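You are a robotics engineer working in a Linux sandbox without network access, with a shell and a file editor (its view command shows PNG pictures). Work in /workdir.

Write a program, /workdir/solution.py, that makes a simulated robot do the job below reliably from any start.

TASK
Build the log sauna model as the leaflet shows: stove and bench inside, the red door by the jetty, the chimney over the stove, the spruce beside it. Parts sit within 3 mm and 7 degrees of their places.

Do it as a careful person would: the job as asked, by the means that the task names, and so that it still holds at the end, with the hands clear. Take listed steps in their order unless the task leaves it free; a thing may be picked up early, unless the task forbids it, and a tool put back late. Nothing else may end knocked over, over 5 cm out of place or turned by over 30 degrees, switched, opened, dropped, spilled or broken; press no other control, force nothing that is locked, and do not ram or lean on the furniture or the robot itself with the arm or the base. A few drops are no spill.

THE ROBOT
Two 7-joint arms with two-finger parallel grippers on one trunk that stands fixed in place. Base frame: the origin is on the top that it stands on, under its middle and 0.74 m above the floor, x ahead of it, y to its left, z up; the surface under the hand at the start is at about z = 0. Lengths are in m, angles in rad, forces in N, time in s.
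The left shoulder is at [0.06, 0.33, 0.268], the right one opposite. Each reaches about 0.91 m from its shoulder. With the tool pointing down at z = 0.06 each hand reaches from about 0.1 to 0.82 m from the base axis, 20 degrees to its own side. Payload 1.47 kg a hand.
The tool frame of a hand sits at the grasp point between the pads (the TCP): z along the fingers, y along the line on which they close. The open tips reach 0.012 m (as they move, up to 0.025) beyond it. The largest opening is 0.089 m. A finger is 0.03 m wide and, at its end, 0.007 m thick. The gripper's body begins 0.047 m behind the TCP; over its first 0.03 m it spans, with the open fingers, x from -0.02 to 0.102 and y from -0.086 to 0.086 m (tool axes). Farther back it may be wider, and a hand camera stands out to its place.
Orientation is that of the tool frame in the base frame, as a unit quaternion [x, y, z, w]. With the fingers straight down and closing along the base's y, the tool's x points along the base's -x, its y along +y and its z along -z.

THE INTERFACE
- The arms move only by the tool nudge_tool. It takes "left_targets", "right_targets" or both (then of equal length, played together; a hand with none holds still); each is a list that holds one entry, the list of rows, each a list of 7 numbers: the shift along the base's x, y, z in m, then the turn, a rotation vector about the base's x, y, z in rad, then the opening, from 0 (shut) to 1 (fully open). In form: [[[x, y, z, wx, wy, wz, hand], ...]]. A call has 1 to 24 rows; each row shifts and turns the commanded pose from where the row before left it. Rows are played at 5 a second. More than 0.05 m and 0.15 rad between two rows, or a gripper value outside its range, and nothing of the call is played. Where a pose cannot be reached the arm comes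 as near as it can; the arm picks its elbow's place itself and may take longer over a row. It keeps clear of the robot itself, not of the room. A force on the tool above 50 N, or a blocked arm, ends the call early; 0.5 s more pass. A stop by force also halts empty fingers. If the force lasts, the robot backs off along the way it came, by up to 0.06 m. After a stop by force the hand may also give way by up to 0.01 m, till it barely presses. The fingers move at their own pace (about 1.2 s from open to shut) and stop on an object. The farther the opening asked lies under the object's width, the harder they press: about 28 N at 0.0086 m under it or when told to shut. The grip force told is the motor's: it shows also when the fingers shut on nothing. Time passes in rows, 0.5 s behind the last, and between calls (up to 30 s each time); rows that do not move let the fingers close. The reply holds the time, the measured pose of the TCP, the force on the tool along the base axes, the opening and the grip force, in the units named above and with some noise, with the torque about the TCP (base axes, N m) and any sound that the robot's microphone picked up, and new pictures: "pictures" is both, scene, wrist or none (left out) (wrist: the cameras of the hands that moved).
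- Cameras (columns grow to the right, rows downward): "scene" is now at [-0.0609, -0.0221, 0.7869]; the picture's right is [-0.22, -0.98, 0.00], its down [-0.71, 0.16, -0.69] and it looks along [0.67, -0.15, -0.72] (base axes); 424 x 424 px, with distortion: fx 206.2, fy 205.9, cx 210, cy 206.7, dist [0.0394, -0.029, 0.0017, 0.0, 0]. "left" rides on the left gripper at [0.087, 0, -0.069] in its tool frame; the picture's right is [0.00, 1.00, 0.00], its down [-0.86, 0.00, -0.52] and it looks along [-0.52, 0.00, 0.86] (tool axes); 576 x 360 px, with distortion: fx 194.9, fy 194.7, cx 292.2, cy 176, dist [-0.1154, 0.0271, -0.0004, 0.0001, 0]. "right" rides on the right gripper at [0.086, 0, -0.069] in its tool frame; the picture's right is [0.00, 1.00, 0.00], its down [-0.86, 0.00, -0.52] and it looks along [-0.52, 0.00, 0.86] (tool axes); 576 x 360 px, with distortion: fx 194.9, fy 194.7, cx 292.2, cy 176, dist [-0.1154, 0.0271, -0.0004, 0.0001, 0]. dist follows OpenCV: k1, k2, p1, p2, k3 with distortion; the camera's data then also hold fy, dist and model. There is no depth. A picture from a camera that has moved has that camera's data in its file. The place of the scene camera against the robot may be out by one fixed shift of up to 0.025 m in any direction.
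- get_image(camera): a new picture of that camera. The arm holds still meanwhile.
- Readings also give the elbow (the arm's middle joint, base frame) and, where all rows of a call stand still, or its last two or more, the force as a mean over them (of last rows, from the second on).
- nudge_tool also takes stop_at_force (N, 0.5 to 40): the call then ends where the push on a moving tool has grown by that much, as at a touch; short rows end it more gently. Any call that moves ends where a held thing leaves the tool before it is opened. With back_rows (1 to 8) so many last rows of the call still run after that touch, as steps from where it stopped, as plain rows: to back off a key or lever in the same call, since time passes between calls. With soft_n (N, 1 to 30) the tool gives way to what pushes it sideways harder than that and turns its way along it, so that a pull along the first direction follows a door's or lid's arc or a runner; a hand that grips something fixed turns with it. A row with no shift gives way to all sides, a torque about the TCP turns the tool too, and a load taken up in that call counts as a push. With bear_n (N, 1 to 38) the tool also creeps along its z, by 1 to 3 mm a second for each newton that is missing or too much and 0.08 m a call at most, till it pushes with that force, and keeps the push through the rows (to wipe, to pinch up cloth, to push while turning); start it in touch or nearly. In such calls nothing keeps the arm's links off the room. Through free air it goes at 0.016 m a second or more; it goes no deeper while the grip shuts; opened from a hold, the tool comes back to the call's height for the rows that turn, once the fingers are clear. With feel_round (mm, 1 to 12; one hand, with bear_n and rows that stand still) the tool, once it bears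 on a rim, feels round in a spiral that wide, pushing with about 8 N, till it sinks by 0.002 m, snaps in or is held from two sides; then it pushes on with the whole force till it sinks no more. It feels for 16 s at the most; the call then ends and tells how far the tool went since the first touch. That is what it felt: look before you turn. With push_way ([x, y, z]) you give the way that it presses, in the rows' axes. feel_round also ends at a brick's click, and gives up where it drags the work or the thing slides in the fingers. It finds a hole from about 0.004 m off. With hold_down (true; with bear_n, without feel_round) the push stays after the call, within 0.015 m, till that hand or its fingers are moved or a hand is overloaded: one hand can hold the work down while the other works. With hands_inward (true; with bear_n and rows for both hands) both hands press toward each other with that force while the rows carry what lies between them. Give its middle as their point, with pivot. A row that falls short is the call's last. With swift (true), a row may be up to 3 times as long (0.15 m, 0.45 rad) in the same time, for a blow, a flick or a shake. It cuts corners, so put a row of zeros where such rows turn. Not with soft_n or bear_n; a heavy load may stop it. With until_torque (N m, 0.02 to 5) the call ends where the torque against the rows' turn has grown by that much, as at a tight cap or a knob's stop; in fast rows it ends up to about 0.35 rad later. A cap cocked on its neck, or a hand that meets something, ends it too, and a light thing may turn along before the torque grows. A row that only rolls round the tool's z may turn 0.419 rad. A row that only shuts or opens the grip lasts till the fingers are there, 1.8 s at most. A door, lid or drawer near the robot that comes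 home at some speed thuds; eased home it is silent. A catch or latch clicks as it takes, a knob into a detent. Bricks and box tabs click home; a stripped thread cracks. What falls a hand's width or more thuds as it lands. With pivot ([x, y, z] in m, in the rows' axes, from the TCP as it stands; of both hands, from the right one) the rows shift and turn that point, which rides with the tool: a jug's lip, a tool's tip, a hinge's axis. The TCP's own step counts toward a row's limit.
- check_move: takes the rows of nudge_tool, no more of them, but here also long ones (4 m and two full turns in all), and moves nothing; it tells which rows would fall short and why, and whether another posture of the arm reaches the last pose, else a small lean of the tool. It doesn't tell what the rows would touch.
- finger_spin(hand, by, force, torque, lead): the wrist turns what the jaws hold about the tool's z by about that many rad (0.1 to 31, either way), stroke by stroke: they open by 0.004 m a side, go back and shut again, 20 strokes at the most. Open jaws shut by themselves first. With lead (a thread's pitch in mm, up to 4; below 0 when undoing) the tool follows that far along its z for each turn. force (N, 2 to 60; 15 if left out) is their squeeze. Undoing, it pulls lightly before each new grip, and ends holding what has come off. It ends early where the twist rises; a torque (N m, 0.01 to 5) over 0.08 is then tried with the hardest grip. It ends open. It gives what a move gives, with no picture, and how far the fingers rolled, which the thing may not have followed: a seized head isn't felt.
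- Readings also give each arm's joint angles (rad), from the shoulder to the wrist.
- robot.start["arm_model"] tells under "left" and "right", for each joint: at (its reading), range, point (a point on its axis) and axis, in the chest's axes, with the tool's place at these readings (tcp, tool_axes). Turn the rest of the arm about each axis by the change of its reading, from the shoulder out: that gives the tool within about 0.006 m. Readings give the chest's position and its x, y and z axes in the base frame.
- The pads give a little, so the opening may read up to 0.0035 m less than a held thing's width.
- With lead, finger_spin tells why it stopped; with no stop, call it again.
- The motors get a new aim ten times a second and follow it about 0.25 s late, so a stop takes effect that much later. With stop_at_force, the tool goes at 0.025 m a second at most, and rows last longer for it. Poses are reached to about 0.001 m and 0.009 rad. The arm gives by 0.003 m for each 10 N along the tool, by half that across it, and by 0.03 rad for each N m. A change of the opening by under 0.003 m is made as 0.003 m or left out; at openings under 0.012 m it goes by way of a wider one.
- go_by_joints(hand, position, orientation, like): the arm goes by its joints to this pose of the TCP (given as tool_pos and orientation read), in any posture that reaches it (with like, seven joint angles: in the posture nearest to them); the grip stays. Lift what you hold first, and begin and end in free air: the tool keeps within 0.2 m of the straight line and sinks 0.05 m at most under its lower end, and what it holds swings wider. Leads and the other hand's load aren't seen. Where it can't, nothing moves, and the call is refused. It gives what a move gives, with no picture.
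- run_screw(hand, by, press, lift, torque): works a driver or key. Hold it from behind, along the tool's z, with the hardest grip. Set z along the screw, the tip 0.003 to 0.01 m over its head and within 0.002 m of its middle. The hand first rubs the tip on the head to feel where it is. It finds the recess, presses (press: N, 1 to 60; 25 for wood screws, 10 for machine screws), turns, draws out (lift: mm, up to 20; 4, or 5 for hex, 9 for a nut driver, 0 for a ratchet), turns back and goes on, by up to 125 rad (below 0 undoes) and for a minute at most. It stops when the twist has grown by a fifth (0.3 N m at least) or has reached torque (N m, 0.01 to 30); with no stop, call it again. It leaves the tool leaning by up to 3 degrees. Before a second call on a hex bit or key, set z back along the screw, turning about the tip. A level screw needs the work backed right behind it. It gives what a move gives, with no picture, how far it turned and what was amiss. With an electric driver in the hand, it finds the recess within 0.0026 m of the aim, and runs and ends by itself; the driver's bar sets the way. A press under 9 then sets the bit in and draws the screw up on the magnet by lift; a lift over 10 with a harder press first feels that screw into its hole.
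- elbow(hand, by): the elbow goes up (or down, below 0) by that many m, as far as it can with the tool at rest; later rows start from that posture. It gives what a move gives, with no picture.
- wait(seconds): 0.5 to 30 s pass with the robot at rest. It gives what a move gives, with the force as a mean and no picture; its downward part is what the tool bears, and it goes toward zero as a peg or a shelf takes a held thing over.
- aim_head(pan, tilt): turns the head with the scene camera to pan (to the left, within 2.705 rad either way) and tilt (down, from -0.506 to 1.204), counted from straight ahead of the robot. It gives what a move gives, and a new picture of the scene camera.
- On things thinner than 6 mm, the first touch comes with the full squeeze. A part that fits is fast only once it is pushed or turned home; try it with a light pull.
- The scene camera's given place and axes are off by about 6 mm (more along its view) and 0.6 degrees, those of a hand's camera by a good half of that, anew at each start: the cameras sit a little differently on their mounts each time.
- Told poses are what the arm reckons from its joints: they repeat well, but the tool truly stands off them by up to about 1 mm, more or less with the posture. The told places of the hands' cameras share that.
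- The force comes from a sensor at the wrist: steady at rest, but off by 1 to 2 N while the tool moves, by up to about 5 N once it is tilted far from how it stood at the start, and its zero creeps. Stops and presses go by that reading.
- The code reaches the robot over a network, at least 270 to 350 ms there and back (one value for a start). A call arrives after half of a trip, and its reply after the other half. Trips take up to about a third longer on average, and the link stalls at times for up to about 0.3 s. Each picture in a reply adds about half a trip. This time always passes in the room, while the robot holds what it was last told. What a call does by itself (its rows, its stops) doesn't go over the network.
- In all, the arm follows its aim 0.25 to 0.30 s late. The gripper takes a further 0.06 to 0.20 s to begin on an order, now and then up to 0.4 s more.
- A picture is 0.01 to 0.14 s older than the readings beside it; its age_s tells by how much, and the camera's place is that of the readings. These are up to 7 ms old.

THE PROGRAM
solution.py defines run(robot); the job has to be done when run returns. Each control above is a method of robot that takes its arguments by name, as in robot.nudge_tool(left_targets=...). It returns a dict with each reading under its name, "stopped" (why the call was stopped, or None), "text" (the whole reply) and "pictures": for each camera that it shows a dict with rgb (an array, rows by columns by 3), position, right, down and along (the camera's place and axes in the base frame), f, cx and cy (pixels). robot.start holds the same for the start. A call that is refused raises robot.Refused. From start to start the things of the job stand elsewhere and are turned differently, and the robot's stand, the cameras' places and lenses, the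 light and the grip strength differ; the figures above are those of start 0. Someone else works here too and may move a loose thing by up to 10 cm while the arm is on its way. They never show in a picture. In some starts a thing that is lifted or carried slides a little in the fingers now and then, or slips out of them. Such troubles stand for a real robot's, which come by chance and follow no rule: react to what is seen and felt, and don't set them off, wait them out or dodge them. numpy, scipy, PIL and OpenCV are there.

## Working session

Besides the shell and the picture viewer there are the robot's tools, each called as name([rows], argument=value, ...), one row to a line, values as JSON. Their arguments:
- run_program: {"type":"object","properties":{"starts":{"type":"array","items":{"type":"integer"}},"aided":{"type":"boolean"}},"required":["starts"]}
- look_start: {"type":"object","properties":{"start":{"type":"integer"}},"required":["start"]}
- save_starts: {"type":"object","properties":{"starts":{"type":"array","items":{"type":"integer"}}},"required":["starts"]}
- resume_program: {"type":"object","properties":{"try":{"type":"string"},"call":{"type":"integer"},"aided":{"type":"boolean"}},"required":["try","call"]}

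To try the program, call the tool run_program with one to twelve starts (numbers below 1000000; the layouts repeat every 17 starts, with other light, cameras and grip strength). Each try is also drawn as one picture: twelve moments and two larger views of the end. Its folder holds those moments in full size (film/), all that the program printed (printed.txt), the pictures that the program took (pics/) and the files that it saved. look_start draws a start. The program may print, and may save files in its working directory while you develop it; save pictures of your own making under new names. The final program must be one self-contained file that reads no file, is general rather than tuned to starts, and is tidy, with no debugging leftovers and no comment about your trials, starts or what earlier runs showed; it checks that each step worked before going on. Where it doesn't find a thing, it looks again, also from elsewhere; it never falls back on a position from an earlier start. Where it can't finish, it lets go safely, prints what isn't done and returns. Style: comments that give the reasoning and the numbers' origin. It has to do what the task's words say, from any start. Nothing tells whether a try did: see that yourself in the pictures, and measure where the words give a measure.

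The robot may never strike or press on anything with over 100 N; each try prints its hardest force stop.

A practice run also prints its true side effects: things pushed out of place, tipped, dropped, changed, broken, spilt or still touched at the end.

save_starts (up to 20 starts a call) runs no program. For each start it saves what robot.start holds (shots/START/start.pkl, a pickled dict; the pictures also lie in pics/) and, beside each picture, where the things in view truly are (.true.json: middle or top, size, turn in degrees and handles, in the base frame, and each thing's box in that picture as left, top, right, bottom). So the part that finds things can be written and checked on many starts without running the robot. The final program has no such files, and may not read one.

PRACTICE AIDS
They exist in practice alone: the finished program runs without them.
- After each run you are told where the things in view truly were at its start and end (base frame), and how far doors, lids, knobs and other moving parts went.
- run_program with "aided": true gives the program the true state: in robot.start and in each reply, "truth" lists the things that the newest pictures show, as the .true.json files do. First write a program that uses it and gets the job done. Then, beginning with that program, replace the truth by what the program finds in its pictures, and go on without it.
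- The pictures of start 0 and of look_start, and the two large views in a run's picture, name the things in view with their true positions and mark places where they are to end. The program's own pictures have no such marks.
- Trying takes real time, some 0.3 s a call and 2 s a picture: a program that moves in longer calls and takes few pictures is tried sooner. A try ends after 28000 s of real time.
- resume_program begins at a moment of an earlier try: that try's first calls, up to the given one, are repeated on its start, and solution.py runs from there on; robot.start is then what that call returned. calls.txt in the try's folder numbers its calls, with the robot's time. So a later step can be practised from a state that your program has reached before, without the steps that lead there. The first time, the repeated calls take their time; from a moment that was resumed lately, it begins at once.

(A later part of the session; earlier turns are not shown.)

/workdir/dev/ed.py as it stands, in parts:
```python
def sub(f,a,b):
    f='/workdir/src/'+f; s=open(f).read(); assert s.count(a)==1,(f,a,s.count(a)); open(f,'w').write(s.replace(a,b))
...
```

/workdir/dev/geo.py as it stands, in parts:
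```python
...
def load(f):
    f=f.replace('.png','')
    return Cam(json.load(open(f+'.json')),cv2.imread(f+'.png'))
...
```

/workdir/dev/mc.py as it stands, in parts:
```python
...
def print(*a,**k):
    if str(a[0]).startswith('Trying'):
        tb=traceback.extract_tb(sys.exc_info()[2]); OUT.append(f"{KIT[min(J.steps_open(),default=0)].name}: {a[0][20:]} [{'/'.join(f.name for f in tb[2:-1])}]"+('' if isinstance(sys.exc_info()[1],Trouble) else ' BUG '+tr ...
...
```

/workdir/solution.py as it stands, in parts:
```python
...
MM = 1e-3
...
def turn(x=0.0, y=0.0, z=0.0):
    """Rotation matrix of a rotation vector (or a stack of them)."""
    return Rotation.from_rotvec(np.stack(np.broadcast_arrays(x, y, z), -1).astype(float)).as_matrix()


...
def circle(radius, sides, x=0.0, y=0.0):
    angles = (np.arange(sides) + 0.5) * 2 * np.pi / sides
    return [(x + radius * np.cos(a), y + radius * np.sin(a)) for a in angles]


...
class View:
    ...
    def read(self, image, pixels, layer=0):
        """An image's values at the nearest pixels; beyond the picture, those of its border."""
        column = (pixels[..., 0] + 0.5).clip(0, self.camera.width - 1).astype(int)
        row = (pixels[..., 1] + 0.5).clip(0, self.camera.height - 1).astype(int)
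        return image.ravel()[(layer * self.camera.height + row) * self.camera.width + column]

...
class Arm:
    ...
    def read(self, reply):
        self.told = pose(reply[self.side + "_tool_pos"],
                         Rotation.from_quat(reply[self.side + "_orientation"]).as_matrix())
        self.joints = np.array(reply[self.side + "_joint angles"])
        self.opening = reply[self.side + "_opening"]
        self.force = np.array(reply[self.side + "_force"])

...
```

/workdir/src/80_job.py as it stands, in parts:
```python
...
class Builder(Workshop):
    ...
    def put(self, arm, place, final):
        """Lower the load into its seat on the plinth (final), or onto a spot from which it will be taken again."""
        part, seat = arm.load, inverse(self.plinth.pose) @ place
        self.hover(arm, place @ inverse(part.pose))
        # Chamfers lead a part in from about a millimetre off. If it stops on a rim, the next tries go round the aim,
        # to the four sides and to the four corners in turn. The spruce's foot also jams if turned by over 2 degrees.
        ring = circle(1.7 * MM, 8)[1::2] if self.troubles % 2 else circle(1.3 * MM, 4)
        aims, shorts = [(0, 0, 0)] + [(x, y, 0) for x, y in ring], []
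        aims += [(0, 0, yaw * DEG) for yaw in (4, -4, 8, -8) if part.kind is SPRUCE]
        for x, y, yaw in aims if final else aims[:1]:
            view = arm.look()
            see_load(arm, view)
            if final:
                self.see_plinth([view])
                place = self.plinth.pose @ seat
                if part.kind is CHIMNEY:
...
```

```bash
cd /workdir && cat > /tmp/e.py <<'E'
exec(open('/workdir/dev/ed.py').read())
sub('80_job.py','''        # to the four sides and to the four corners in turn. The spruce's foot also jams if turned by over 2 degrees.
        ring = circle(1.7 * MM, 8)[1::2] if self.troubles % 2 else circle(1.3 * MM, 4)
''','''        # to the four corners and to the four sides in turn. The spruce's foot also jams if turned by over 2 degrees.
        ring = 1.6 * MM * np.array([(1, 0), (0, 1), (-1, 0), (0, -1)]) if self.troubles % 2 else circle(1.3 * MM, 4)
''')
E
python /tmp/e.py && ./mk.sh && awk 'length>120' solution.py | wc -l && grep -c "DEBUG\|pickle" solution.py; diff <(cat dev/src_036pre/*.py) <(cat src/*.py); rm -rf dev/src_038; cp -r src dev/src_038; (OMP_NUM_THREADS=1 python dev/mc.py 2 4 2>&1 | cut -c1-250) & (OMP_NUM_THREADS=1 python dev/mc.py 1008 1010 2>&1 | cut -c1-250); wait
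```

```text
2628 solution.py
0
0
1501c1501
<     spots = centre + MM * np.array([(0, 0, 0)] + [(*p, 0) for r in (5, 9) for p in circle(r, 8)])
---
>     spots = centre + MM * np.array([(0, 0, 0)] + [(*p, 0) for r in (5, 9, 12) for p in circle(r, 8)])
1503,1507c1503
<     spots = spots[spots[:, 2] > spots[:, 2].max() - MM]
<     spot, yaw, pitch = combinations(np.arange(len(spots)), np.arange(24) * 15 * DEG, np.arange(-6, 7) * 10 * DEG)
<     # A slanted hand bears on an edge of its tips.
<     tools = hand_pose(spots[spot], yaw, pitch) @ pose(np.outer(np.sign(pitch), 0.016 * X) - fingertip(0) * Z)
<     tools, choices = inverse(part.pose) @ tools, []
---
>     spots, choices = spots[spots[:, 2] > spots[:, 2].max() - MM], []
1508a1505,1511
>         # The farthest spots are reached only with the hand in line with the arm, within a few degrees.
>         x, y, _ = centre - arm.chain.shoulder
>         yaws = np.arctan2(y, x) + np.r_[0:360:15, -10, -5, 5, 10] * DEG
>         spot, yaw, pitch = combinations(np.arange(len(spots)), yaws, np.r_[-60:70:10, 55] * DEG)
>         # A slanted hand bears on an edge of its tips.
>         tools = hand_pose(spots[spot], yaw, pitch) @ pose(np.outer(np.sign(pitch), 0.016 * X) - fingertip(0) * Z)
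>         tools = inverse(part.pose) @ tools
1531a1535,1536
>     # But brushing may carry another part along, so a step with under 3 mm to spare counts threefold.
>     tolls = np.array([np.where(relief.under(apply(row, points), 6).max(-1) < ground + 5 * MM, 1, 3) for row in places])
1535c1540
<         distance = np.where(free | here, np.minimum(distance, minimum_filter(distance, 3) + 1), np.inf)
---
>         distance = np.where(free | here, np.minimum(distance, minimum_filter(distance, 3) + tolls), np.inf)
1549c1554,1555
<             before = np.argwhere((np.abs(steps - steps[cell]).max(-1) == 1) & (distance < distance[cell]))
---
>             adjacent = np.abs(steps - steps[cell]).max(-1) == 1
>             before = np.argwhere(adjacent & (distance <= distance[cell] - tolls[cell]))
1557a1564,1576
> def plan_drawing_in(part, relief, arms):
>     """A short, straight drag for a part in the last 50 mm of the reach, where the hand cannot turn."""
>     inward = min(((arm.chain.shoulder - part.middle) * [1, 1, 0] for arm in arms), key=length)
>     ground = relief.under(part.middle[None])[0]
>     for distance, angle in itertools.product((0.045, 0.03), (0, 25, -25, 50, -50)) if length(inward) > 0.85 else ():
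>         way = shifted(part.pose, np.outer(np.linspace(0, distance, 4), turn(z=angle * DEG) @ unit(inward)))
>         if relief.under(apply(way, part.shape.core(3 * MM))).max() < ground + 5 * MM:
>             cost, arm, tool = pressing_pose(part, way, relief, arms)
>             if np.isfinite(cost):
>                 return Move(cost=cost, part=part, arm=arm, drag=SimpleNamespace(tool=tool, way=way))
>     return Move(cost=np.inf)
> 
> 
2408,2410c2427,2430
<         # Chamfers lead a part in from about a millimetre off. If it stops on a rim, the next tries go round the aim.
<         # The spruce's foot also jams if it is turned by over 2 degrees.
<         aims, shorts = [(0, 0, 0)] + [(x, y, 0) for x, y in circle(1.3 * MM, 4)], []
---
>         # Chamfers lead a part in from about a millimetre off. If it stops on a rim, the next tries go round the aim,
>         # to the four corners and to the four sides in turn. The spruce's foot also jams if turned by over 2 degrees.
>         ring = 1.6 * MM * np.array([(1, 0), (0, 1), (-1, 0), (0, -1)]) if self.troubles % 2 else circle(1.3 * MM, 4)
>         aims, shorts = [(0, 0, 0)] + [(x, y, 0) for x, y in ring], []
2552c2572,2573
<                     lambda: plan_drag(parts[0], self.relief(parts[0]), self.arms)]
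---
>                     lambda: plan_drag(parts[0], self.relief(parts[0]), self.arms),
>                     lambda: plan_drawing_in(parts[0], self.relief(parts[0]), self.arms)]
1008 lay 5 OK 289 40s  {} []
1009 lay 6 OK 313 38s  {} []
2 lay 2 OK 354 49s  {} []
3 lay 3 OK 308 38s  {} []
```

run_program(starts=[113,115,118,119,129,131])

```text
start 113: the program ran to its end; ended at 1157 s after 537 calls; force stops 0; side effects: none; picture: runs/038_start113/film.png
truly, at the start (base frame, m): sauna plinth middle [0.594, -0.145, 0.015], turned 172.0 degrees; model stove middle [0.673, -0.565, 0.027], turned -24.0 degrees; model sauna bench middle [0.666, -0.476, 0.025], turned -148.0 degrees; door log middle [0.73, 0.078, 0.01], turned 103.0 degrees; long log middle [0.626, 0.085, 0.019], turned 90.0 degrees; short log middle [0.653, -0.376, 0.019], turned 90.0 degrees; short log middle [0.607, -0.376, 0.019], turned 90.0 degrees; door log middle [0.582, 0.085, 0.019], turned 90.0 degrees; long log middle [0.538, 0.085, 0.019], turned 90.0 degrees; short log middle [0.561, -0.376, 0.019], turned 90.0 degrees; short log middle [0.515, -0.376, 0.019], turned 90.0 degrees; door log middle [0.494, 0.085, 0.019], turned 90.0 degrees; long log middle [0.45, 0.085, 0.019], turned 90.0 degrees; model gable middle [0.469, -0.376, 0.03], turned 90.0 degrees; model gable middle [0.419, -0.401, 0.03], turned -70.0 degrees; model roof middle [0.502, -0.613, 0.039], turned -109.0 degrees
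truly, at the end (base frame, m): sauna plinth middle [0.594, -0.145, 0.015], turned 172.0 degrees; model stove middle [0.579, -0.161, 0.031], turned 82.0 degrees; model sauna bench middle [0.646, -0.171, 0.029], turned 171.0 degrees; door log middle [0.619, -0.125, 0.071], turned 172.0 degrees; long log middle [0.608, -0.208, 0.051], turned 172.0 degrees; short log middle [0.675, -0.175, 0.061], turned -98.0 degrees; short log middle [0.675, -0.174, 0.041], turned 82.0 degrees; door log middle [0.619, -0.124, 0.051], turned 172.0 degrees; long log middle [0.608, -0.208, 0.071], turned 172.0 degrees; short log middle [0.552, -0.158, 0.041], turned -98.0 degrees; short log middle [0.552, -0.158, 0.061], turned -98.0 degrees; door log middle [0.619, -0.125, 0.031], turned 172.0 degrees; long log middle [0.608, -0.208, 0.031], turned 172.0 degrees; model gable middle [0.552, -0.158, 0.092], turned -98.0 degrees; model roof middle [0.612, -0.166, 0.101], turned 172.0 degrees; model chimney middle [0.577, -0.161, 0.14], turned -98.0 degrees
Trying again, since there is no clear way for the arm.
The sauna is built.

start 115: the program ran to its end; ended at 1225 s after 544 calls; force stops 0; side effects: none; picture: runs/038_start115/film.png
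truly, at the start (base frame, m): sauna plinth middle [0.515, -0.149, 0.015], turned 93.0 degrees; model stove middle [0.671, -0.574, 0.027], turned 20.0 degrees; model sauna bench middle [0.66, -0.473, 0.025], turned -61.0 degrees; door log middle [0.67, 0.085, 0.019], turned 90.0 degrees; long log middle [0.626, 0.085, 0.019], turned 90.0 degrees; short log middle [0.668, -0.325, 0.019], turned -112.0 degrees; short log middle [0.607, -0.376, 0.019], turned 90.0 degrees; door log middle [0.582, 0.085, 0.019], turned 90.0 degrees; long log middle [0.538, 0.085, 0.019], turned 90.0 degrees; short log middle [0.561, -0.376, 0.019], turned 90.0 degrees; short log middle [0.515, -0.376, 0.019], turned 90.0 degrees; door log middle [0.494, 0.085, 0.019], turned 90.0 degrees; long log middle [0.45, 0.085, 0.019], turned 90.0 degrees; model gable middle [0.469, -0.376, 0.03], turned 90.0 degrees; model gable middle [0.423, -0.376, 0.03], turned 90.0 degrees; model roof middle [0.495, -0.621, 0.039], turned -140.0 degrees
truly, at the end (base frame, m): sauna plinth middle [0.515, -0.149, 0.015], turned 93.0 degrees; model stove middle [0.497, -0.138, 0.031], turned 3.0 degrees; model sauna bench middle [0.501, -0.205, 0.029], turned 93.0 degrees; door log middle [0.541, -0.169, 0.071], turned 93.0 degrees; long log middle [0.457, -0.174, 0.071], turned 93.0 degrees; short log middle [0.502, -0.234, 0.041], turned -177.0 degrees; short log middle [0.495, -0.11, 0.041], turned -177.0 degrees; door log middle [0.541, -0.17, 0.051], turned 93.0 degrees; long log middle [0.457, -0.174, 0.051], turned 93.0 degrees; short log middle [0.495, -0.109, 0.061], turned -177.0 degrees; short log middle [0.503, -0.233, 0.061], turned -177.0 degrees; door log middle [0.541, -0.17, 0.031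], turned -87.0 degrees; long log middle [0.457, -0.175, 0.031], turned -87.0 degrees; model gable middle [0.502, -0.233, 0.092], turned -177.0 degrees; model gable middle [0.495, -0.11, 0.092], turned -177.0 degrees; model roof middle [0.499, -0.171, 0.101], turned 93.0 degrees
Trying again, since the stove sits in the fingers in no way that can be made out.
Trying again, since the stove did not show where it had been seen.
Trying again, since the stove did not show where it had been seen.
The sauna is built.

start 118: the program ran to its end; ended at 1178 s after 553 calls; force stops 0; side effects: none; picture: runs/038_start118/film.png
truly, at the start (base frame, m): sauna plinth middle [0.54, -0.454, 0.015], turned 96.0 degrees; model stove middle [0.71, -0.886, 0.018], turned 175.0 degrees; model sauna bench middle [0.617, -0.771, 0.025], turned 67.0 degrees; door log middle [0.67, -0.215, 0.019], turned 90.0 degrees; long log middle [0.626, -0.215, 0.019], turned 90.0 degrees; short log middle [0.695, -0.716, 0.016], turned -61.0 degrees; short log middle [0.607, -0.676, 0.019], turned 90.0 degrees; door log middle [0.582, -0.215, 0.019], turned 90.0 degrees; long log middle [0.538, -0.215, 0.019], turned 90.0 degrees; short log middle [0.561, -0.676, 0.019], turned 90.0 degrees; short log middle [0.515, -0.676, 0.019], turned 90.0 degrees; door log middle [0.494, -0.215, 0.019], turned 90.0 degrees; long log middle [0.45, -0.215, 0.019], turned 90.0 degrees; model gable middle [0.469, -0.676, 0.03], turned 90.0 degrees; model gable middle [0.36, -0.689, 0.009], turned 85.0 degrees; model roof middle [0.391, -0.868, 0.035], turned 160.0 degrees
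truly, at the end (base frame, m): sauna plinth middle [0.54, -0.454, 0.015], turned 96.0 degrees; door log middle [0.566, -0.473, 0.051], turned 96.0 degrees; long log middle [0.482, -0.482, 0.031], turned 96.0 degrees; short log middle [0.531, -0.539, 0.061], turned -174.0 degrees; short log middle [0.531, -0.539, 0.041], turned 6.0 degrees; door log middle [0.566, -0.473, 0.031], turned 96.0 degrees; long log middle [0.482, -0.483, 0.051], turned 96.0 degrees; short log middle [0.518, -0.416, 0.041], turned 7.0 degrees; door log middle [0.565, -0.473, 0.071], turned 96.0 degrees; long log middle [0.482, -0.482, 0.071], turned 96.0 degrees; model gable middle [0.531, -0.54, 0.092], turned -174.0 degrees; model gable middle [0.517, -0.417, 0.092], turned 6.0 degrees; model roof middle [0.524, -0.478, 0.101], turned 96.0 degrees; model chimney middle [0.521, -0.443, 0.14], turned -84.0 degrees; model spruce middle [0.5, -0.365, 0.047], turned -174.0 degrees; sauna leaflet middle [0.232, -0.489, 0.133], turned 86.0 degrees
Trying again, since seen closely, the gable needs another plan.
The sauna is built.

start 119: the program ran to its end; ended at 1110 s after 507 calls; force stops 0; side effects: none; picture: runs/038_start119/film.png
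truly, at the start (base frame, m): sauna plinth middle [0.486, -0.16, 0.015], turned 87.0 degrees; model stove middle [0.671, -0.539, 0.027], turned -178.0 degrees; model sauna bench middle [0.621, -0.489, 0.025], turned 103.0 degrees; door log middle [0.67, 0.085, 0.019], turned 90.0 degrees; long log middle [0.626, 0.085, 0.019], turned 90.0 degrees; short log middle [0.648, -0.331, 0.019], turned -83.0 degrees; short log middle [0.601, -0.376, 0.019], turned 91.0 degrees; door log middle [0.582, 0.085, 0.019], turned 90.0 degrees; long log middle [0.538, 0.085, 0.019], turned 90.0 degrees; short log middle [0.555, -0.377, 0.019], turned 91.0 degrees; short log middle [0.509, -0.378, 0.019], turned 91.0 degrees; door log middle [0.494, 0.085, 0.019], turned 90.0 degrees; long log middle [0.45, 0.085, 0.019], turned 90.0 degrees; model gable middle [0.463, -0.379, 0.03], turned 91.0 degrees; model gable middle [0.417, -0.38, 0.03], turned 91.0 degrees; model roof middle [0.39, -0.57, 0.035], turned 88.0 degrees
truly, at the end (base frame, m): sauna plinth middle [0.486, -0.16, 0.015], turned 87.0 degrees; door log middle [0.509, -0.182, 0.071], turned -93.0 degrees; long log middle [0.425, -0.178, 0.031], turned 87.0 degrees; short log middle [0.471, -0.118, 0.041], turned 177.0 degrees; short log middle [0.464, -0.242, 0.041], turned -3.0 degrees; door log middle [0.509, -0.183, 0.031], turned 86.0 degrees; long log middle [0.425, -0.178, 0.071], turned 87.0 degrees; short log middle [0.464, -0.242, 0.061], turned 176.0 degrees; door log middle [0.509, -0.182, 0.051], turned 87.0 degrees; long log middle [0.425, -0.178, 0.051], turned 87.0 degrees; model gable middle [0.464, -0.242, 0.092], turned 177.0 degrees; model roof middle [0.468, -0.18, 0.101], turned 87.0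 degrees; model chimney middle [0.47, -0.145, 0.14], turned 176.0 degrees; model spruce middle [0.462, -0.066, 0.047], turned 176.0 degrees; junior t-shirt middle [0.31, 0.561, 0.039], its own corners (two of the hem, then the upper outer ends) [[0.315, 0.642, 0.006], [0.333, 0.566, 0.005], [0.212, 0.545, 0.005], [0.383, 0.622, 0.007]], the middle of its top edge [0.257, 0.469, 0.006], 17% lying open; shirt tub middle [0.3, 0.57, 0.045], turned 180.0 degrees
The sauna is built.

start 129: the program ran to its end; ended at 1125 s after 522 calls; force stops 0; side effects: none; picture: runs/038_start129/film.png
truly, at the start (base frame, m): sauna plinth middle [0.575, -0.485, 0.015], turned -172.0 degrees; model stove middle [0.703, -0.903, 0.011], turned 29.0 degrees; model sauna bench middle [0.666, -0.847, 0.025], turned 2.0 degrees; door log middle [0.67, -0.215, 0.019], turned 90.0 degrees; long log middle [0.626, -0.215, 0.019], turned 90.0 degrees; short log middle [0.68, -0.676, 0.019], turned 124.0 degrees; short log middle [0.607, -0.676, 0.019], turned 90.0 degrees; door log middle [0.582, -0.215, 0.019], turned 90.0 degrees; long log middle [0.538, -0.215, 0.019], turned 90.0 degrees; short log middle [0.561, -0.676, 0.019], turned 90.0 degrees; short log middle [0.515, -0.676, 0.019], turned 90.0 degrees; door log middle [0.494, -0.215, 0.019], turned 90.0 degrees; long log middle [0.45, -0.215, 0.019], turned 90.0 degrees; model gable middle [0.469, -0.676, 0.03], turned 90.0 degrees; model gable middle [0.395, -0.622, 0.03], turned 91.0 degrees; model roof middle [0.492, -0.896, 0.039], turned -122.0 degrees
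truly, at the end (base frame, m): sauna plinth middle [0.575, -0.485, 0.015], turned -172.0 degrees; door log middle [0.594, -0.459, 0.071], turned -172.0 degrees; long log middle [0.606, -0.541, 0.031], turned 8.0 degrees; short log middle [0.538, -0.508, 0.041], turned 98.0 degrees; short log middle [0.661, -0.492, 0.041], turned 98.0 degrees; door log middle [0.594, -0.458, 0.031], turned 8.0 degrees; long log middle [0.606, -0.542, 0.051], turned -173.0 degrees; short log middle [0.538, -0.508, 0.061], turned -83.0 degrees; door log middle [0.594, -0.459, 0.051], turned -172.0 degrees; long log middle [0.605, -0.542, 0.071], turned -172.0 degrees; model gable middle [0.538, -0.509, 0.092], turned 98.0 degrees; model roof middle [0.599, -0.501, 0.101], turned -172.0 degrees; model chimney middle [0.564, -0.506, 0.14], turned 98.0 degrees; model spruce middle [0.488, -0.527, 0.047], turned 7.0 degrees; sauna leaflet middle [0.224, -0.503, 0.133], turned 91.0 degrees; gable board middle [0.535, -0.765, 0.005], turned 90.0 degrees
The sauna is built.

start 131: the program ran to its end; ended at 1556 s after 695 calls; force stops 0; side effects: none; picture: runs/038_start131/film.png
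truly, at the start (base frame, m): sauna plinth middle [0.564, -0.458, 0.015], turned -178.0 degrees; model stove middle [0.714, -0.899, 0.011], turned -75.0 degrees; model sauna bench middle [0.628, -0.782, 0.025], turned -54.0 degrees; door log middle [0.657, -0.226, 0.019], turned 88.0 degrees; long log middle [0.613, -0.225, 0.019], turned 88.0 degrees; short log middle [0.71, -0.728, 0.007], turned -104.0 degrees; short log middle [0.607, -0.676, 0.019], turned 90.0 degrees; door log middle [0.569, -0.223, 0.019], turned 88.0 degrees; long log middle [0.525, -0.221, 0.019], turned 88.0 degrees; short log middle [0.561, -0.676, 0.019], turned 90.0 degrees; short log middle [0.515, -0.676, 0.019], turned 90.0 degrees; door log middle [0.481, -0.22, 0.019], turned 88.0 degrees; long log middle [0.437, -0.218, 0.019], turned 88.0 degrees; model gable middle [0.469, -0.676, 0.03], turned 90.0 degrees; model gable middle [0.36, -0.6, 0.007], turned -104.0 degrees; model roof middle [0.458, -0.889, 0.039], turned -149.0 degrees
truly, at the end (base frame, m): sauna plinth middle [0.564, -0.458, 0.015], turned -178.0 degrees; door log middle [0.585, -0.433, 0.051], turned -178.0 degrees; long log middle [0.589, -0.517, 0.031], turned -178.0 degrees; short log middle [0.525, -0.478, 0.061], turned 92.0 degrees; short log middle [0.649, -0.472, 0.041], turned 92.0 degrees; door log middle [0.586, -0.433, 0.071], turned -177.0 degrees; long log middle [0.589, -0.517, 0.051], turned -178.0 degrees; short log middle [0.649, -0.473, 0.061], turned 92.0 degrees; short log middle [0.525, -0.477, 0.041], turned -87.0 degrees; door log middle [0.586, -0.433, 0.031], turned -178.0 degrees; long log middle [0.589, -0.517, 0.071], turned -177.0 degrees; model gable middle [0.65, -0.472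, 0.092], turned -88.0 degrees; model gable middle [0.525, -0.478, 0.092], turned 92.0 degrees; model roof middle [0.588, -0.475, 0.101], turned -178.0 degrees; model chimney middle [0.552, -0.476, 0.14], turned -178.0 degrees; model spruce middle [0.474, -0.491, 0.047], turned -178.0 degrees
Trying again, since the short log has slipped out of the fingers.
Trying again, since the short log has slipped out of the fingers.
The sauna is built.
```

```bash
cd /workdir && cmp solution.py runs/038_start113/solution.py && echo same && cat > /tmp/chk.py <<'E'
import numpy as np,re
D={113:("0.594 -0.145 172","stove .579 -.161 .031 82;bench .646 -.171 .029 171;door .619 -.125 .071 172;long .608 -.208 .051 172;short .675 -.175 .061 -98;short .675 -.174 .041 82;door .619 -.124 .051 172;long .608 -.208 .071 172;short .552 -.158 .041 -98;short .552 -.158 .061 -98;door .619 -.125 .031 172;long .608 -.208 .031 172;gable .552 -.158 .092 -98;roof .612 -.166 .101 172;chimney .577 -.161 .14 -98"),
115:("0.515 -0.149 93","stove .497 -.138 .031 3;bench .501 -.205 .029 93;door .541 -.169 .071 93;long .457 -.174 .071 93;short .502 -.234 .041 -177;short .495 -.11 .041 -177;door .541 -.17 .051 93;long .457 -.174 .051 93;short .495 -.109 .061 -177;short .503 -.233 .061 -177;door .541 -.17 .031 -87;long .457 -.175 .031 -87;gable .502 -.233 .092 -177;gable .495 -.11 .092 -177;roof .499 -.171 .101 93"),
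118:("0.54 -0.454 96","door .566 -.473 .051 96;long .482 -.482 .031 96;short .531 -.539 .061 -174;short .531 -.539 .041 6;door .566 -.473 .031 96;long .482 -.483 .051 96;short .518 -.416 .041 7;door .565 -.473 .071 96;long .482 -.482 .071 96;gable .531 -.54 .092 -174;gable .517 -.417 .092 6;roof .524 -.478 .101 96;chimney .521 -.443 .14 -84;spruce .5 -.365 .047 -174"),
119:("0.486 -0.16 87","door .509 -.182 .071 -93;long .425 -.178 .031 87;short .471 -.118 .041 177;short .464 -.242 .041 -3;door .509 -.183 .031 86;long .425 -.178 .071 87;short .464 -.242 .061 176;door .509 -.182 .051 87;long .425 -.178 .051 87;gable .464 -.242 .092 177;roof .468 -.18 .101 87;chimney .47 -.145 .14 176;spruce .462 -.066 .047 176"),
129:("0.575 -0.485 -172","door .594 -.459 .071 -172;long .606 -.541 .031 8;short .538 -.508 .041 98;short .661 -.492 .041 98;door .594 -.458 .031 8;long .606 -.542 .051 -173;short .538 -.508 .061 -83;door .594 -.459 .051 -172;long .605 -.542 .071 -172;gable .538 -.509 .092 98;roof .599 -.501 .101 -172;chimney .564 -.506 .14 98;spruce .488 -.527 .047 7"),
131:("0.564 -0.458 -178","door .585 -.433 .051 -178;long .589 -.517 .031 -178;short .525 -.478 .061 92;short .649 -.472 .041 92;door .586 -.433 .071 -177;long .589 -.517 .051 -178;short .649 -.473 .061 92;short .525 -.477 .041 -87;door .586 -.433 .031 -178;long .589 -.517 .071 -177;gable .65 -.472 .092 -88;gable .525 -.478 .092 92;roof .588 -.475 .101 -178;chimney .552 -.476 .14 -178;spruce .474 -.491 .047 -178"),
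108:("0.46 -0.363 -91","door .438 -.34 .071 -91;long .521 -.342 .031 89;short .478 -.403 .041 -2;short .478 -.403 .061 -1;door .437 -.34 .031 89;long .522 -.342 .071 -91;door .438 -.339 .051 -92;long .522 -.342 .051 -92;gable .478 -.403 .092 -1;roof .48 -.341 .101 -91;chimney .479 -.376 .14 -1;spruce .488 -.455 .047 177"),
109:("0.47 0.131 90","door .495 .109 .051 -90;long .411 .108 .051 90;short .453 .046 .041 0;door .495 .109 .031 -90;long .411 .108 .031 -90;short .453 .046 .061 -180;door .494 .109 .071 90;long .41 .108 .071 90;gable .453 .046 .092 -180;roof .452 .109 .101 91;chimney .452 .144 .14 90;spruce .44 .223 .047 89"),
111:("0.579 -0.156 27","door .57 -.187 .071 27;long .533 -.112 .031 -153;short .607 -.122 .061 117;short .607 -.122 .041 -63;door .571 -.187 .031 -154;long .533 -.112 .051 27;short .496 -.177 .041 117;short .496 -.178 .061 117;door .57 -.188 .051 27;long .532 -.112 .071 27;gable .496 -.177 .092 117;roof .551 -.149 .101 27;chimney .582 -.133 .14 27")}
G=dict(stove=[(13,18,31)],bench=[(-55,18,29)],door=[(-22,-24,z) for z in(31,51,71)],long=[(-22,60,z) for z in(31,51,71)],short=[(x,18,z) for x in(-84,40) for z in(41,61)],gable=[(x,18,92) for x in(-84,40)],roof=[(-22,18,101)],chimney=[(13,18,140)],spruce=[(92,30,47)])
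for s,(p,l) in D.items():
    x,y,a=map(float,p.split()); c,n=np.cos(np.radians(a)),np.sin(np.radians(a)); out=[]
    for t in l.split(';'):
        k,*v=t.split(); X,Y,Z,A=map(float,v); d=np.array([c*(X-x)+n*(Y-y),-n*(X-x)+c*(Y-y),Z])*1000
        out.append((np.linalg.norm(np.array(G[k])-d,axis=1).min(),abs((A-a+45)%90-45),k))
    print(s,len(out),'worst %.1f mm (%s), %.0f deg'%(max(out)[0],max(out)[2],max(o[1] for o in out)))
E
python /tmp/chk.py; python - <<'E'
import cv2,numpy as np
ims=[]
for r in ('038_start113','038_start115','035_start111','035_start133'):
    im=cv2.imread(f'/workdir/runs/{r}/film.png')[600:]; im=im.copy(); cv2.putText(im,r,(2,20),0,0.5,(255,255,255),1); ims.append(im)
cv2.imwrite('/workdir/v/a.png',np.vstack(ims))
E
```

```text
same
113 15 worst 1.6 mm (chimney), 1 deg
115 15 worst 1.8 mm (short), 0 deg
118 14 worst 1.3 mm (gable), 1 deg
119 13 worst 1.7 mm (chimney), 1 deg
129 13 worst 1.5 mm (chimney), 1 deg
131 15 worst 1.8 mm (gable), 1 deg
108 12 worst 2.3 mm (door), 2 deg
109 12 worst 1.4 mm (short), 1 deg
111 13 worst 1.1 mm (chimney), 1 deg
```

View /workdir/v/a.png

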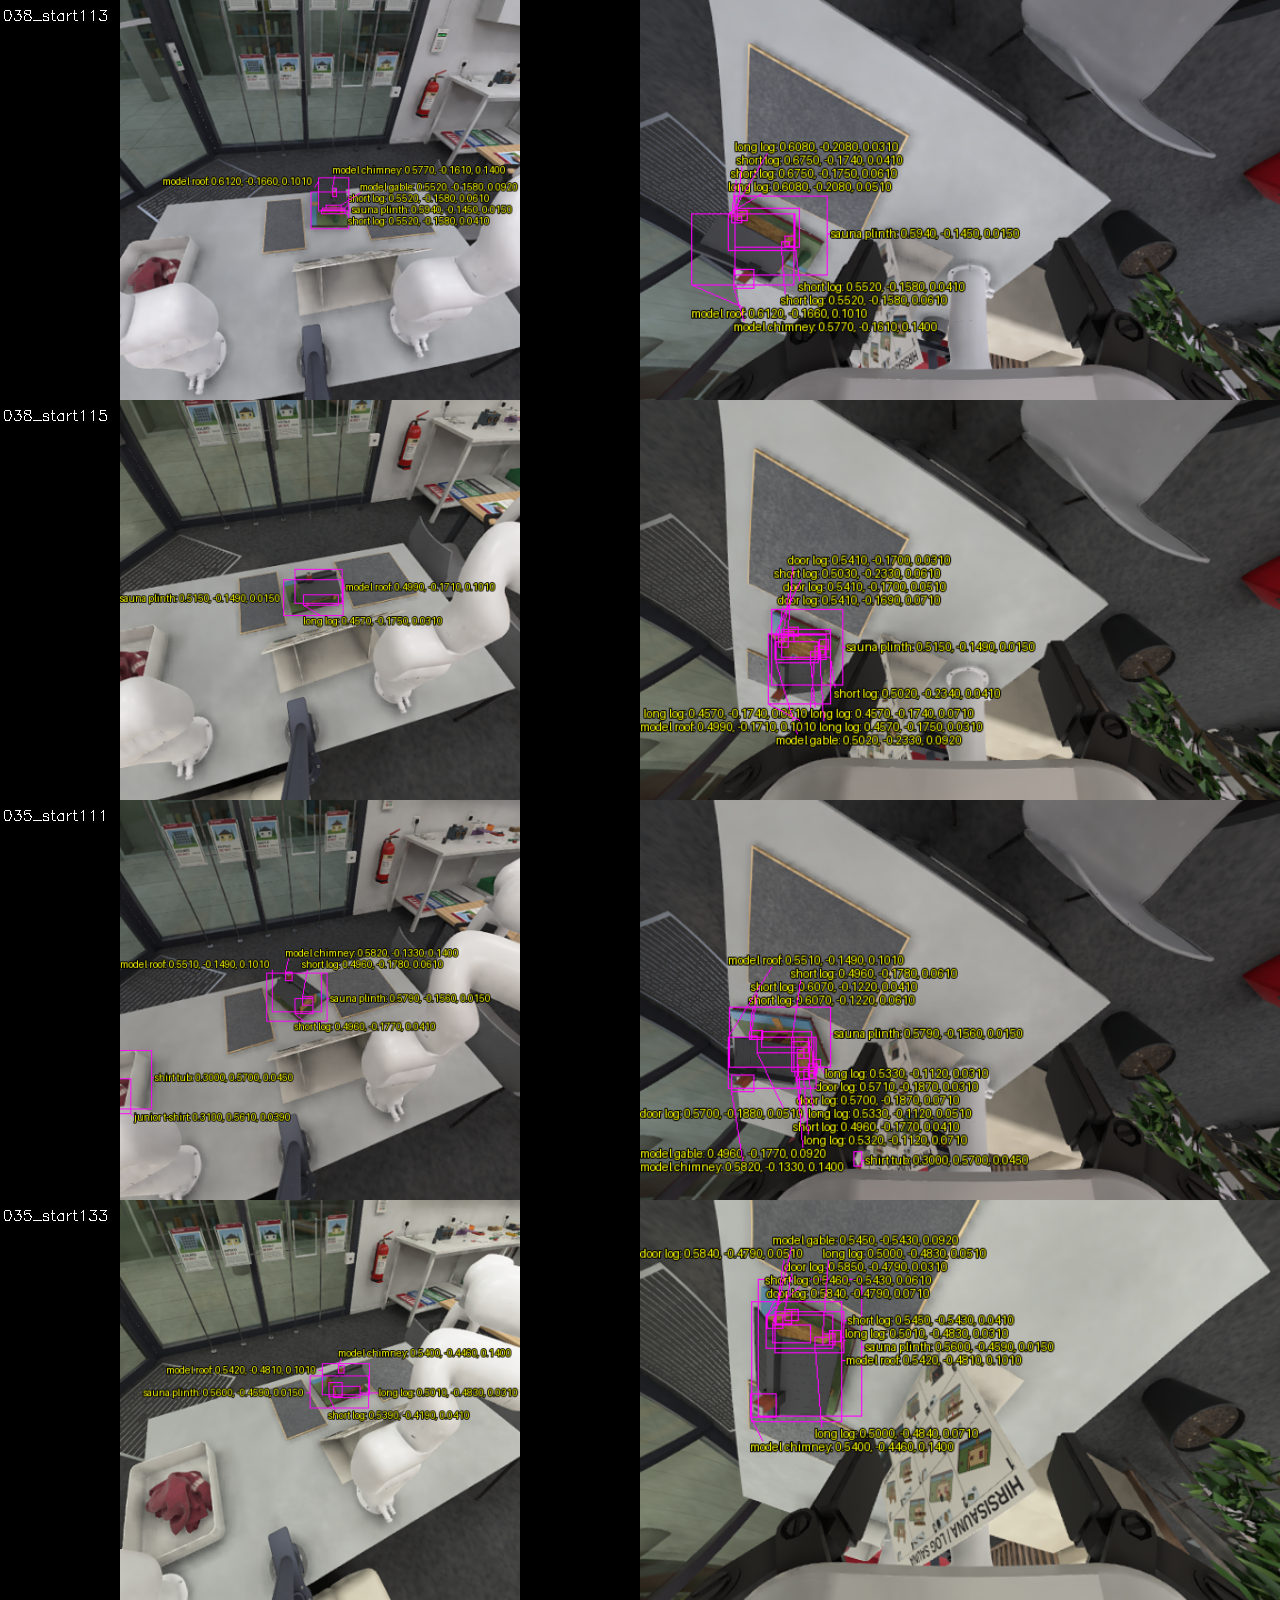

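```bash
cd /workdir && cat > /tmp/crop.py <<'E'
import json,glob,os,cv2,numpy as np
def proj(d,p):
    r=np.array(p)-np.array(d['position']); x=r@np.array(d['right']); y=r@np.array(d['down']); z=r@np.array(d['along'])
    if z<=0: return None
    x/=z;y/=z; k=d.get('dist',[0]*5); r2=x*x+y*y; s=1+k[0]*r2+k[1]*r2*r2
    return d['f']*x*s+d['cx'], d.get('fy',d['f'])*y*s+d['cy'], z
R={'035_start108':(.46,-.363),'035_start109':(.47,.131),'035_start111':(.579,-.156),'038_start113':(.594,-.145),'038_start115':(.515,-.149),'038_start118':(.54,-.454),'038_start119':(.486,-.16),'038_start129':(.575,-.485),'038_start131':(.564,-.458)}
def crop(f,P,half):
    d=json.load(open(f)); q=proj(d,P)
    if q is None: return
    u,v,z=q
    if not(120<u<456 and 70<v<270) or z>0.33: return
    im=cv2.imread(f[:-4]+'png'); h=int(half*d['f']/z); pad=cv2.copyMakeBorder(im,600,600,600,600,cv2.BORDER_CONSTANT)
    c=cv2.resize(pad[int(v)+600-h:int(v)+600+h,int(u)+600-h:int(u)+600+h],(270,270),interpolation=cv2.INTER_CUBIC)
    c=np.clip(c*1.35,0,255).astype('u1'); cv2.putText(c,f.split('/')[1][9:]+' '+os.path.basename(f)[:3],(2,14),0,0.5,(0,255,255),1); return c
tiles=[]
for r,p in R.items():
    fs=sorted(glob.glob(f'runs/{r}/pics/*.json'),key=lambda f:int(os.path.basename(f).split('_')[0]))
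    mid=next(c for f in fs[int(len(fs)*0.72):] if (c:=crop(f,(*p,0.04),0.11)) is not None)
    last=[c for f in fs[-2:] if (c:=crop(f,(*p,0.07),0.15)) is not None]
    tiles+=[mid]+(last+[mid*0]*2)[:2]
while len(tiles)%6: tiles.append(tiles[0]*0)
cv2.imwrite('v/a.png',np.vstack([np.hstack(tiles[i:i+6]) for i in range(0,len(tiles),6)]))
E
python /tmp/crop.py
```

```text
(no output)
```

View /workdir/v/a.png

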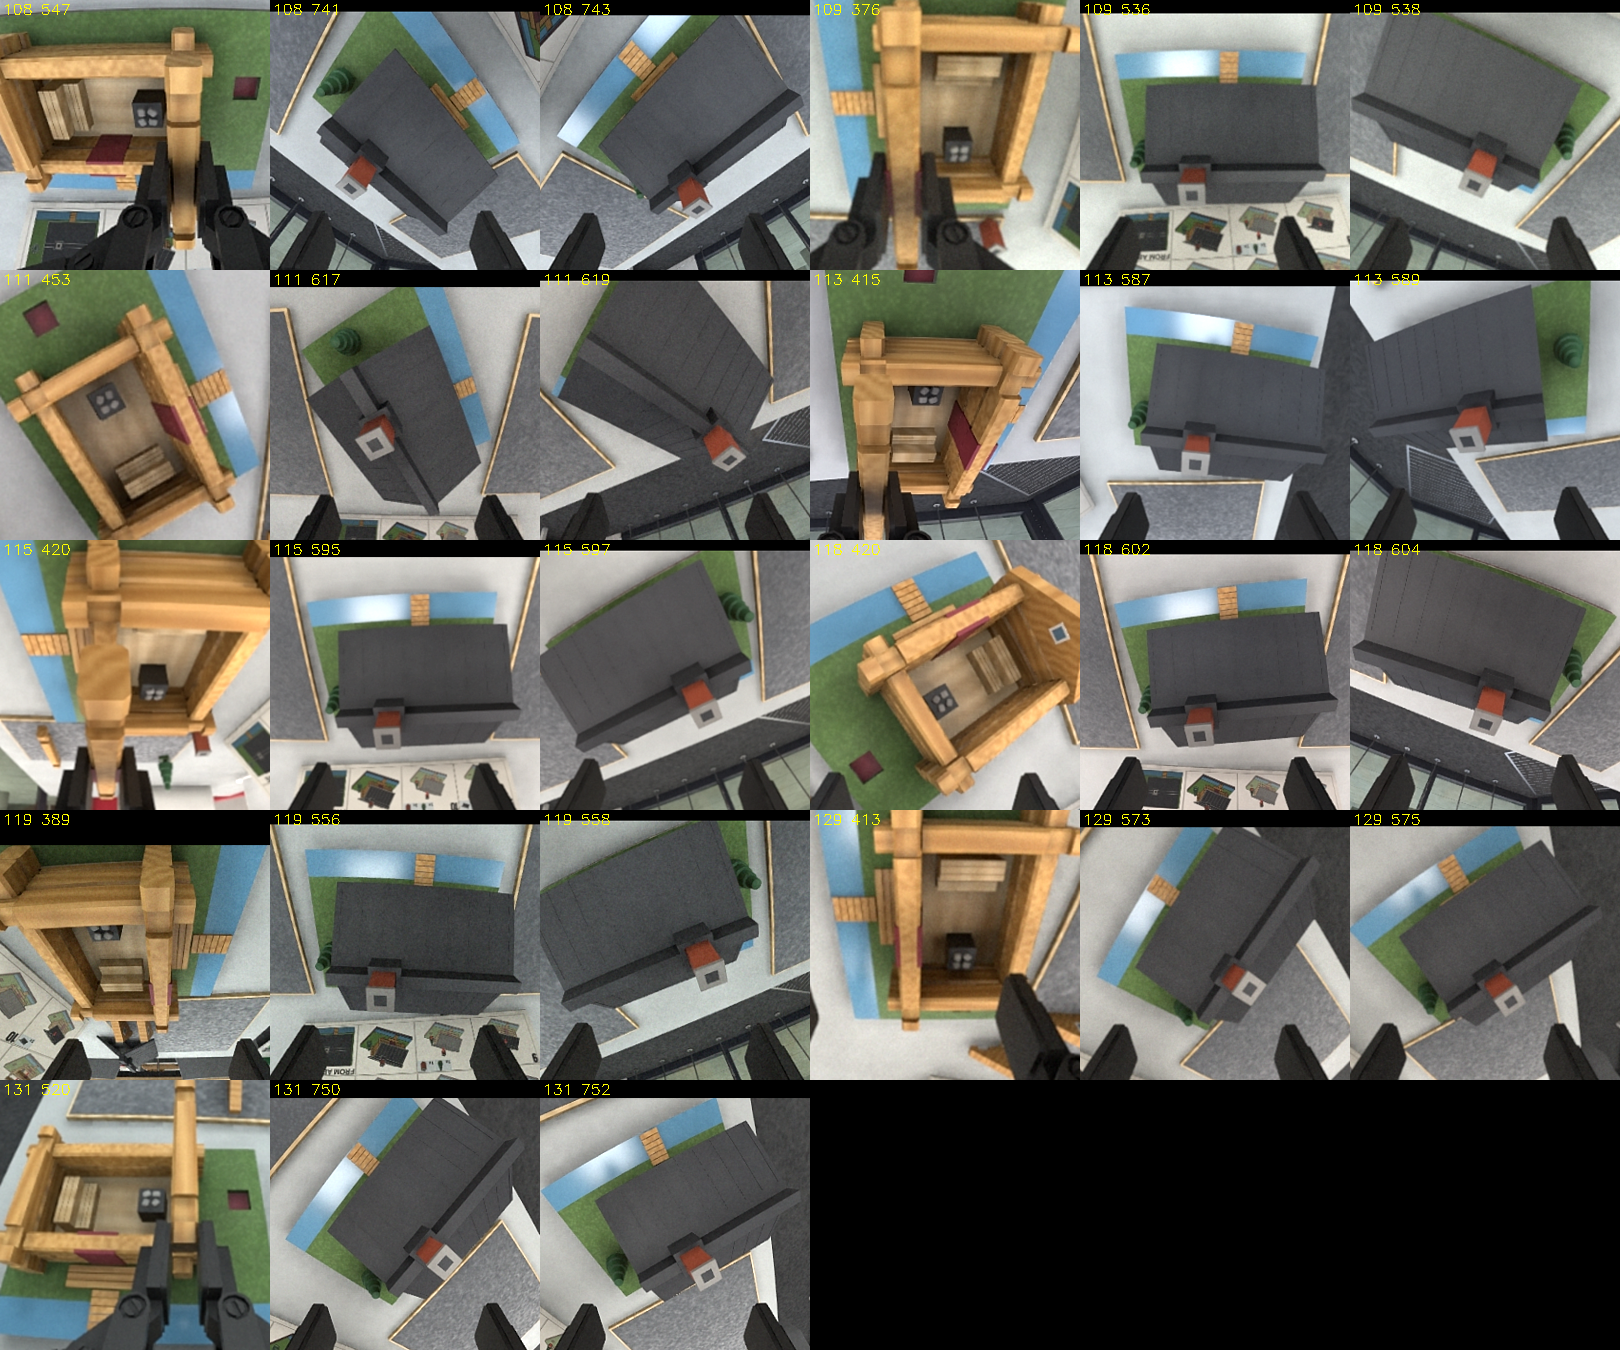

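```bash
cd /workdir && cmp solution.py runs/038_start131/solution.py && echo "same file as the last six tries"; grep -n "^import\|^from" solution.py; grep -n -i "open(\|pickle\|DEBUG\|truth\|layout\|trial\|earlier run\|start [0-9]" solution.py | grep -v "steps_open(" | head; grep -c "print(" solution.py
```

```text
same file as the last six tries
11:import functools
12:import itertools
13:from types import SimpleNamespace
15:import cv2
16:import numpy as np
17:from scipy.ndimage import minimum_filter
18:from scipy.optimize import linprog
19:from scipy.spatial import ConvexHull
20:from scipy.spatial.transform import Rotation
3
```

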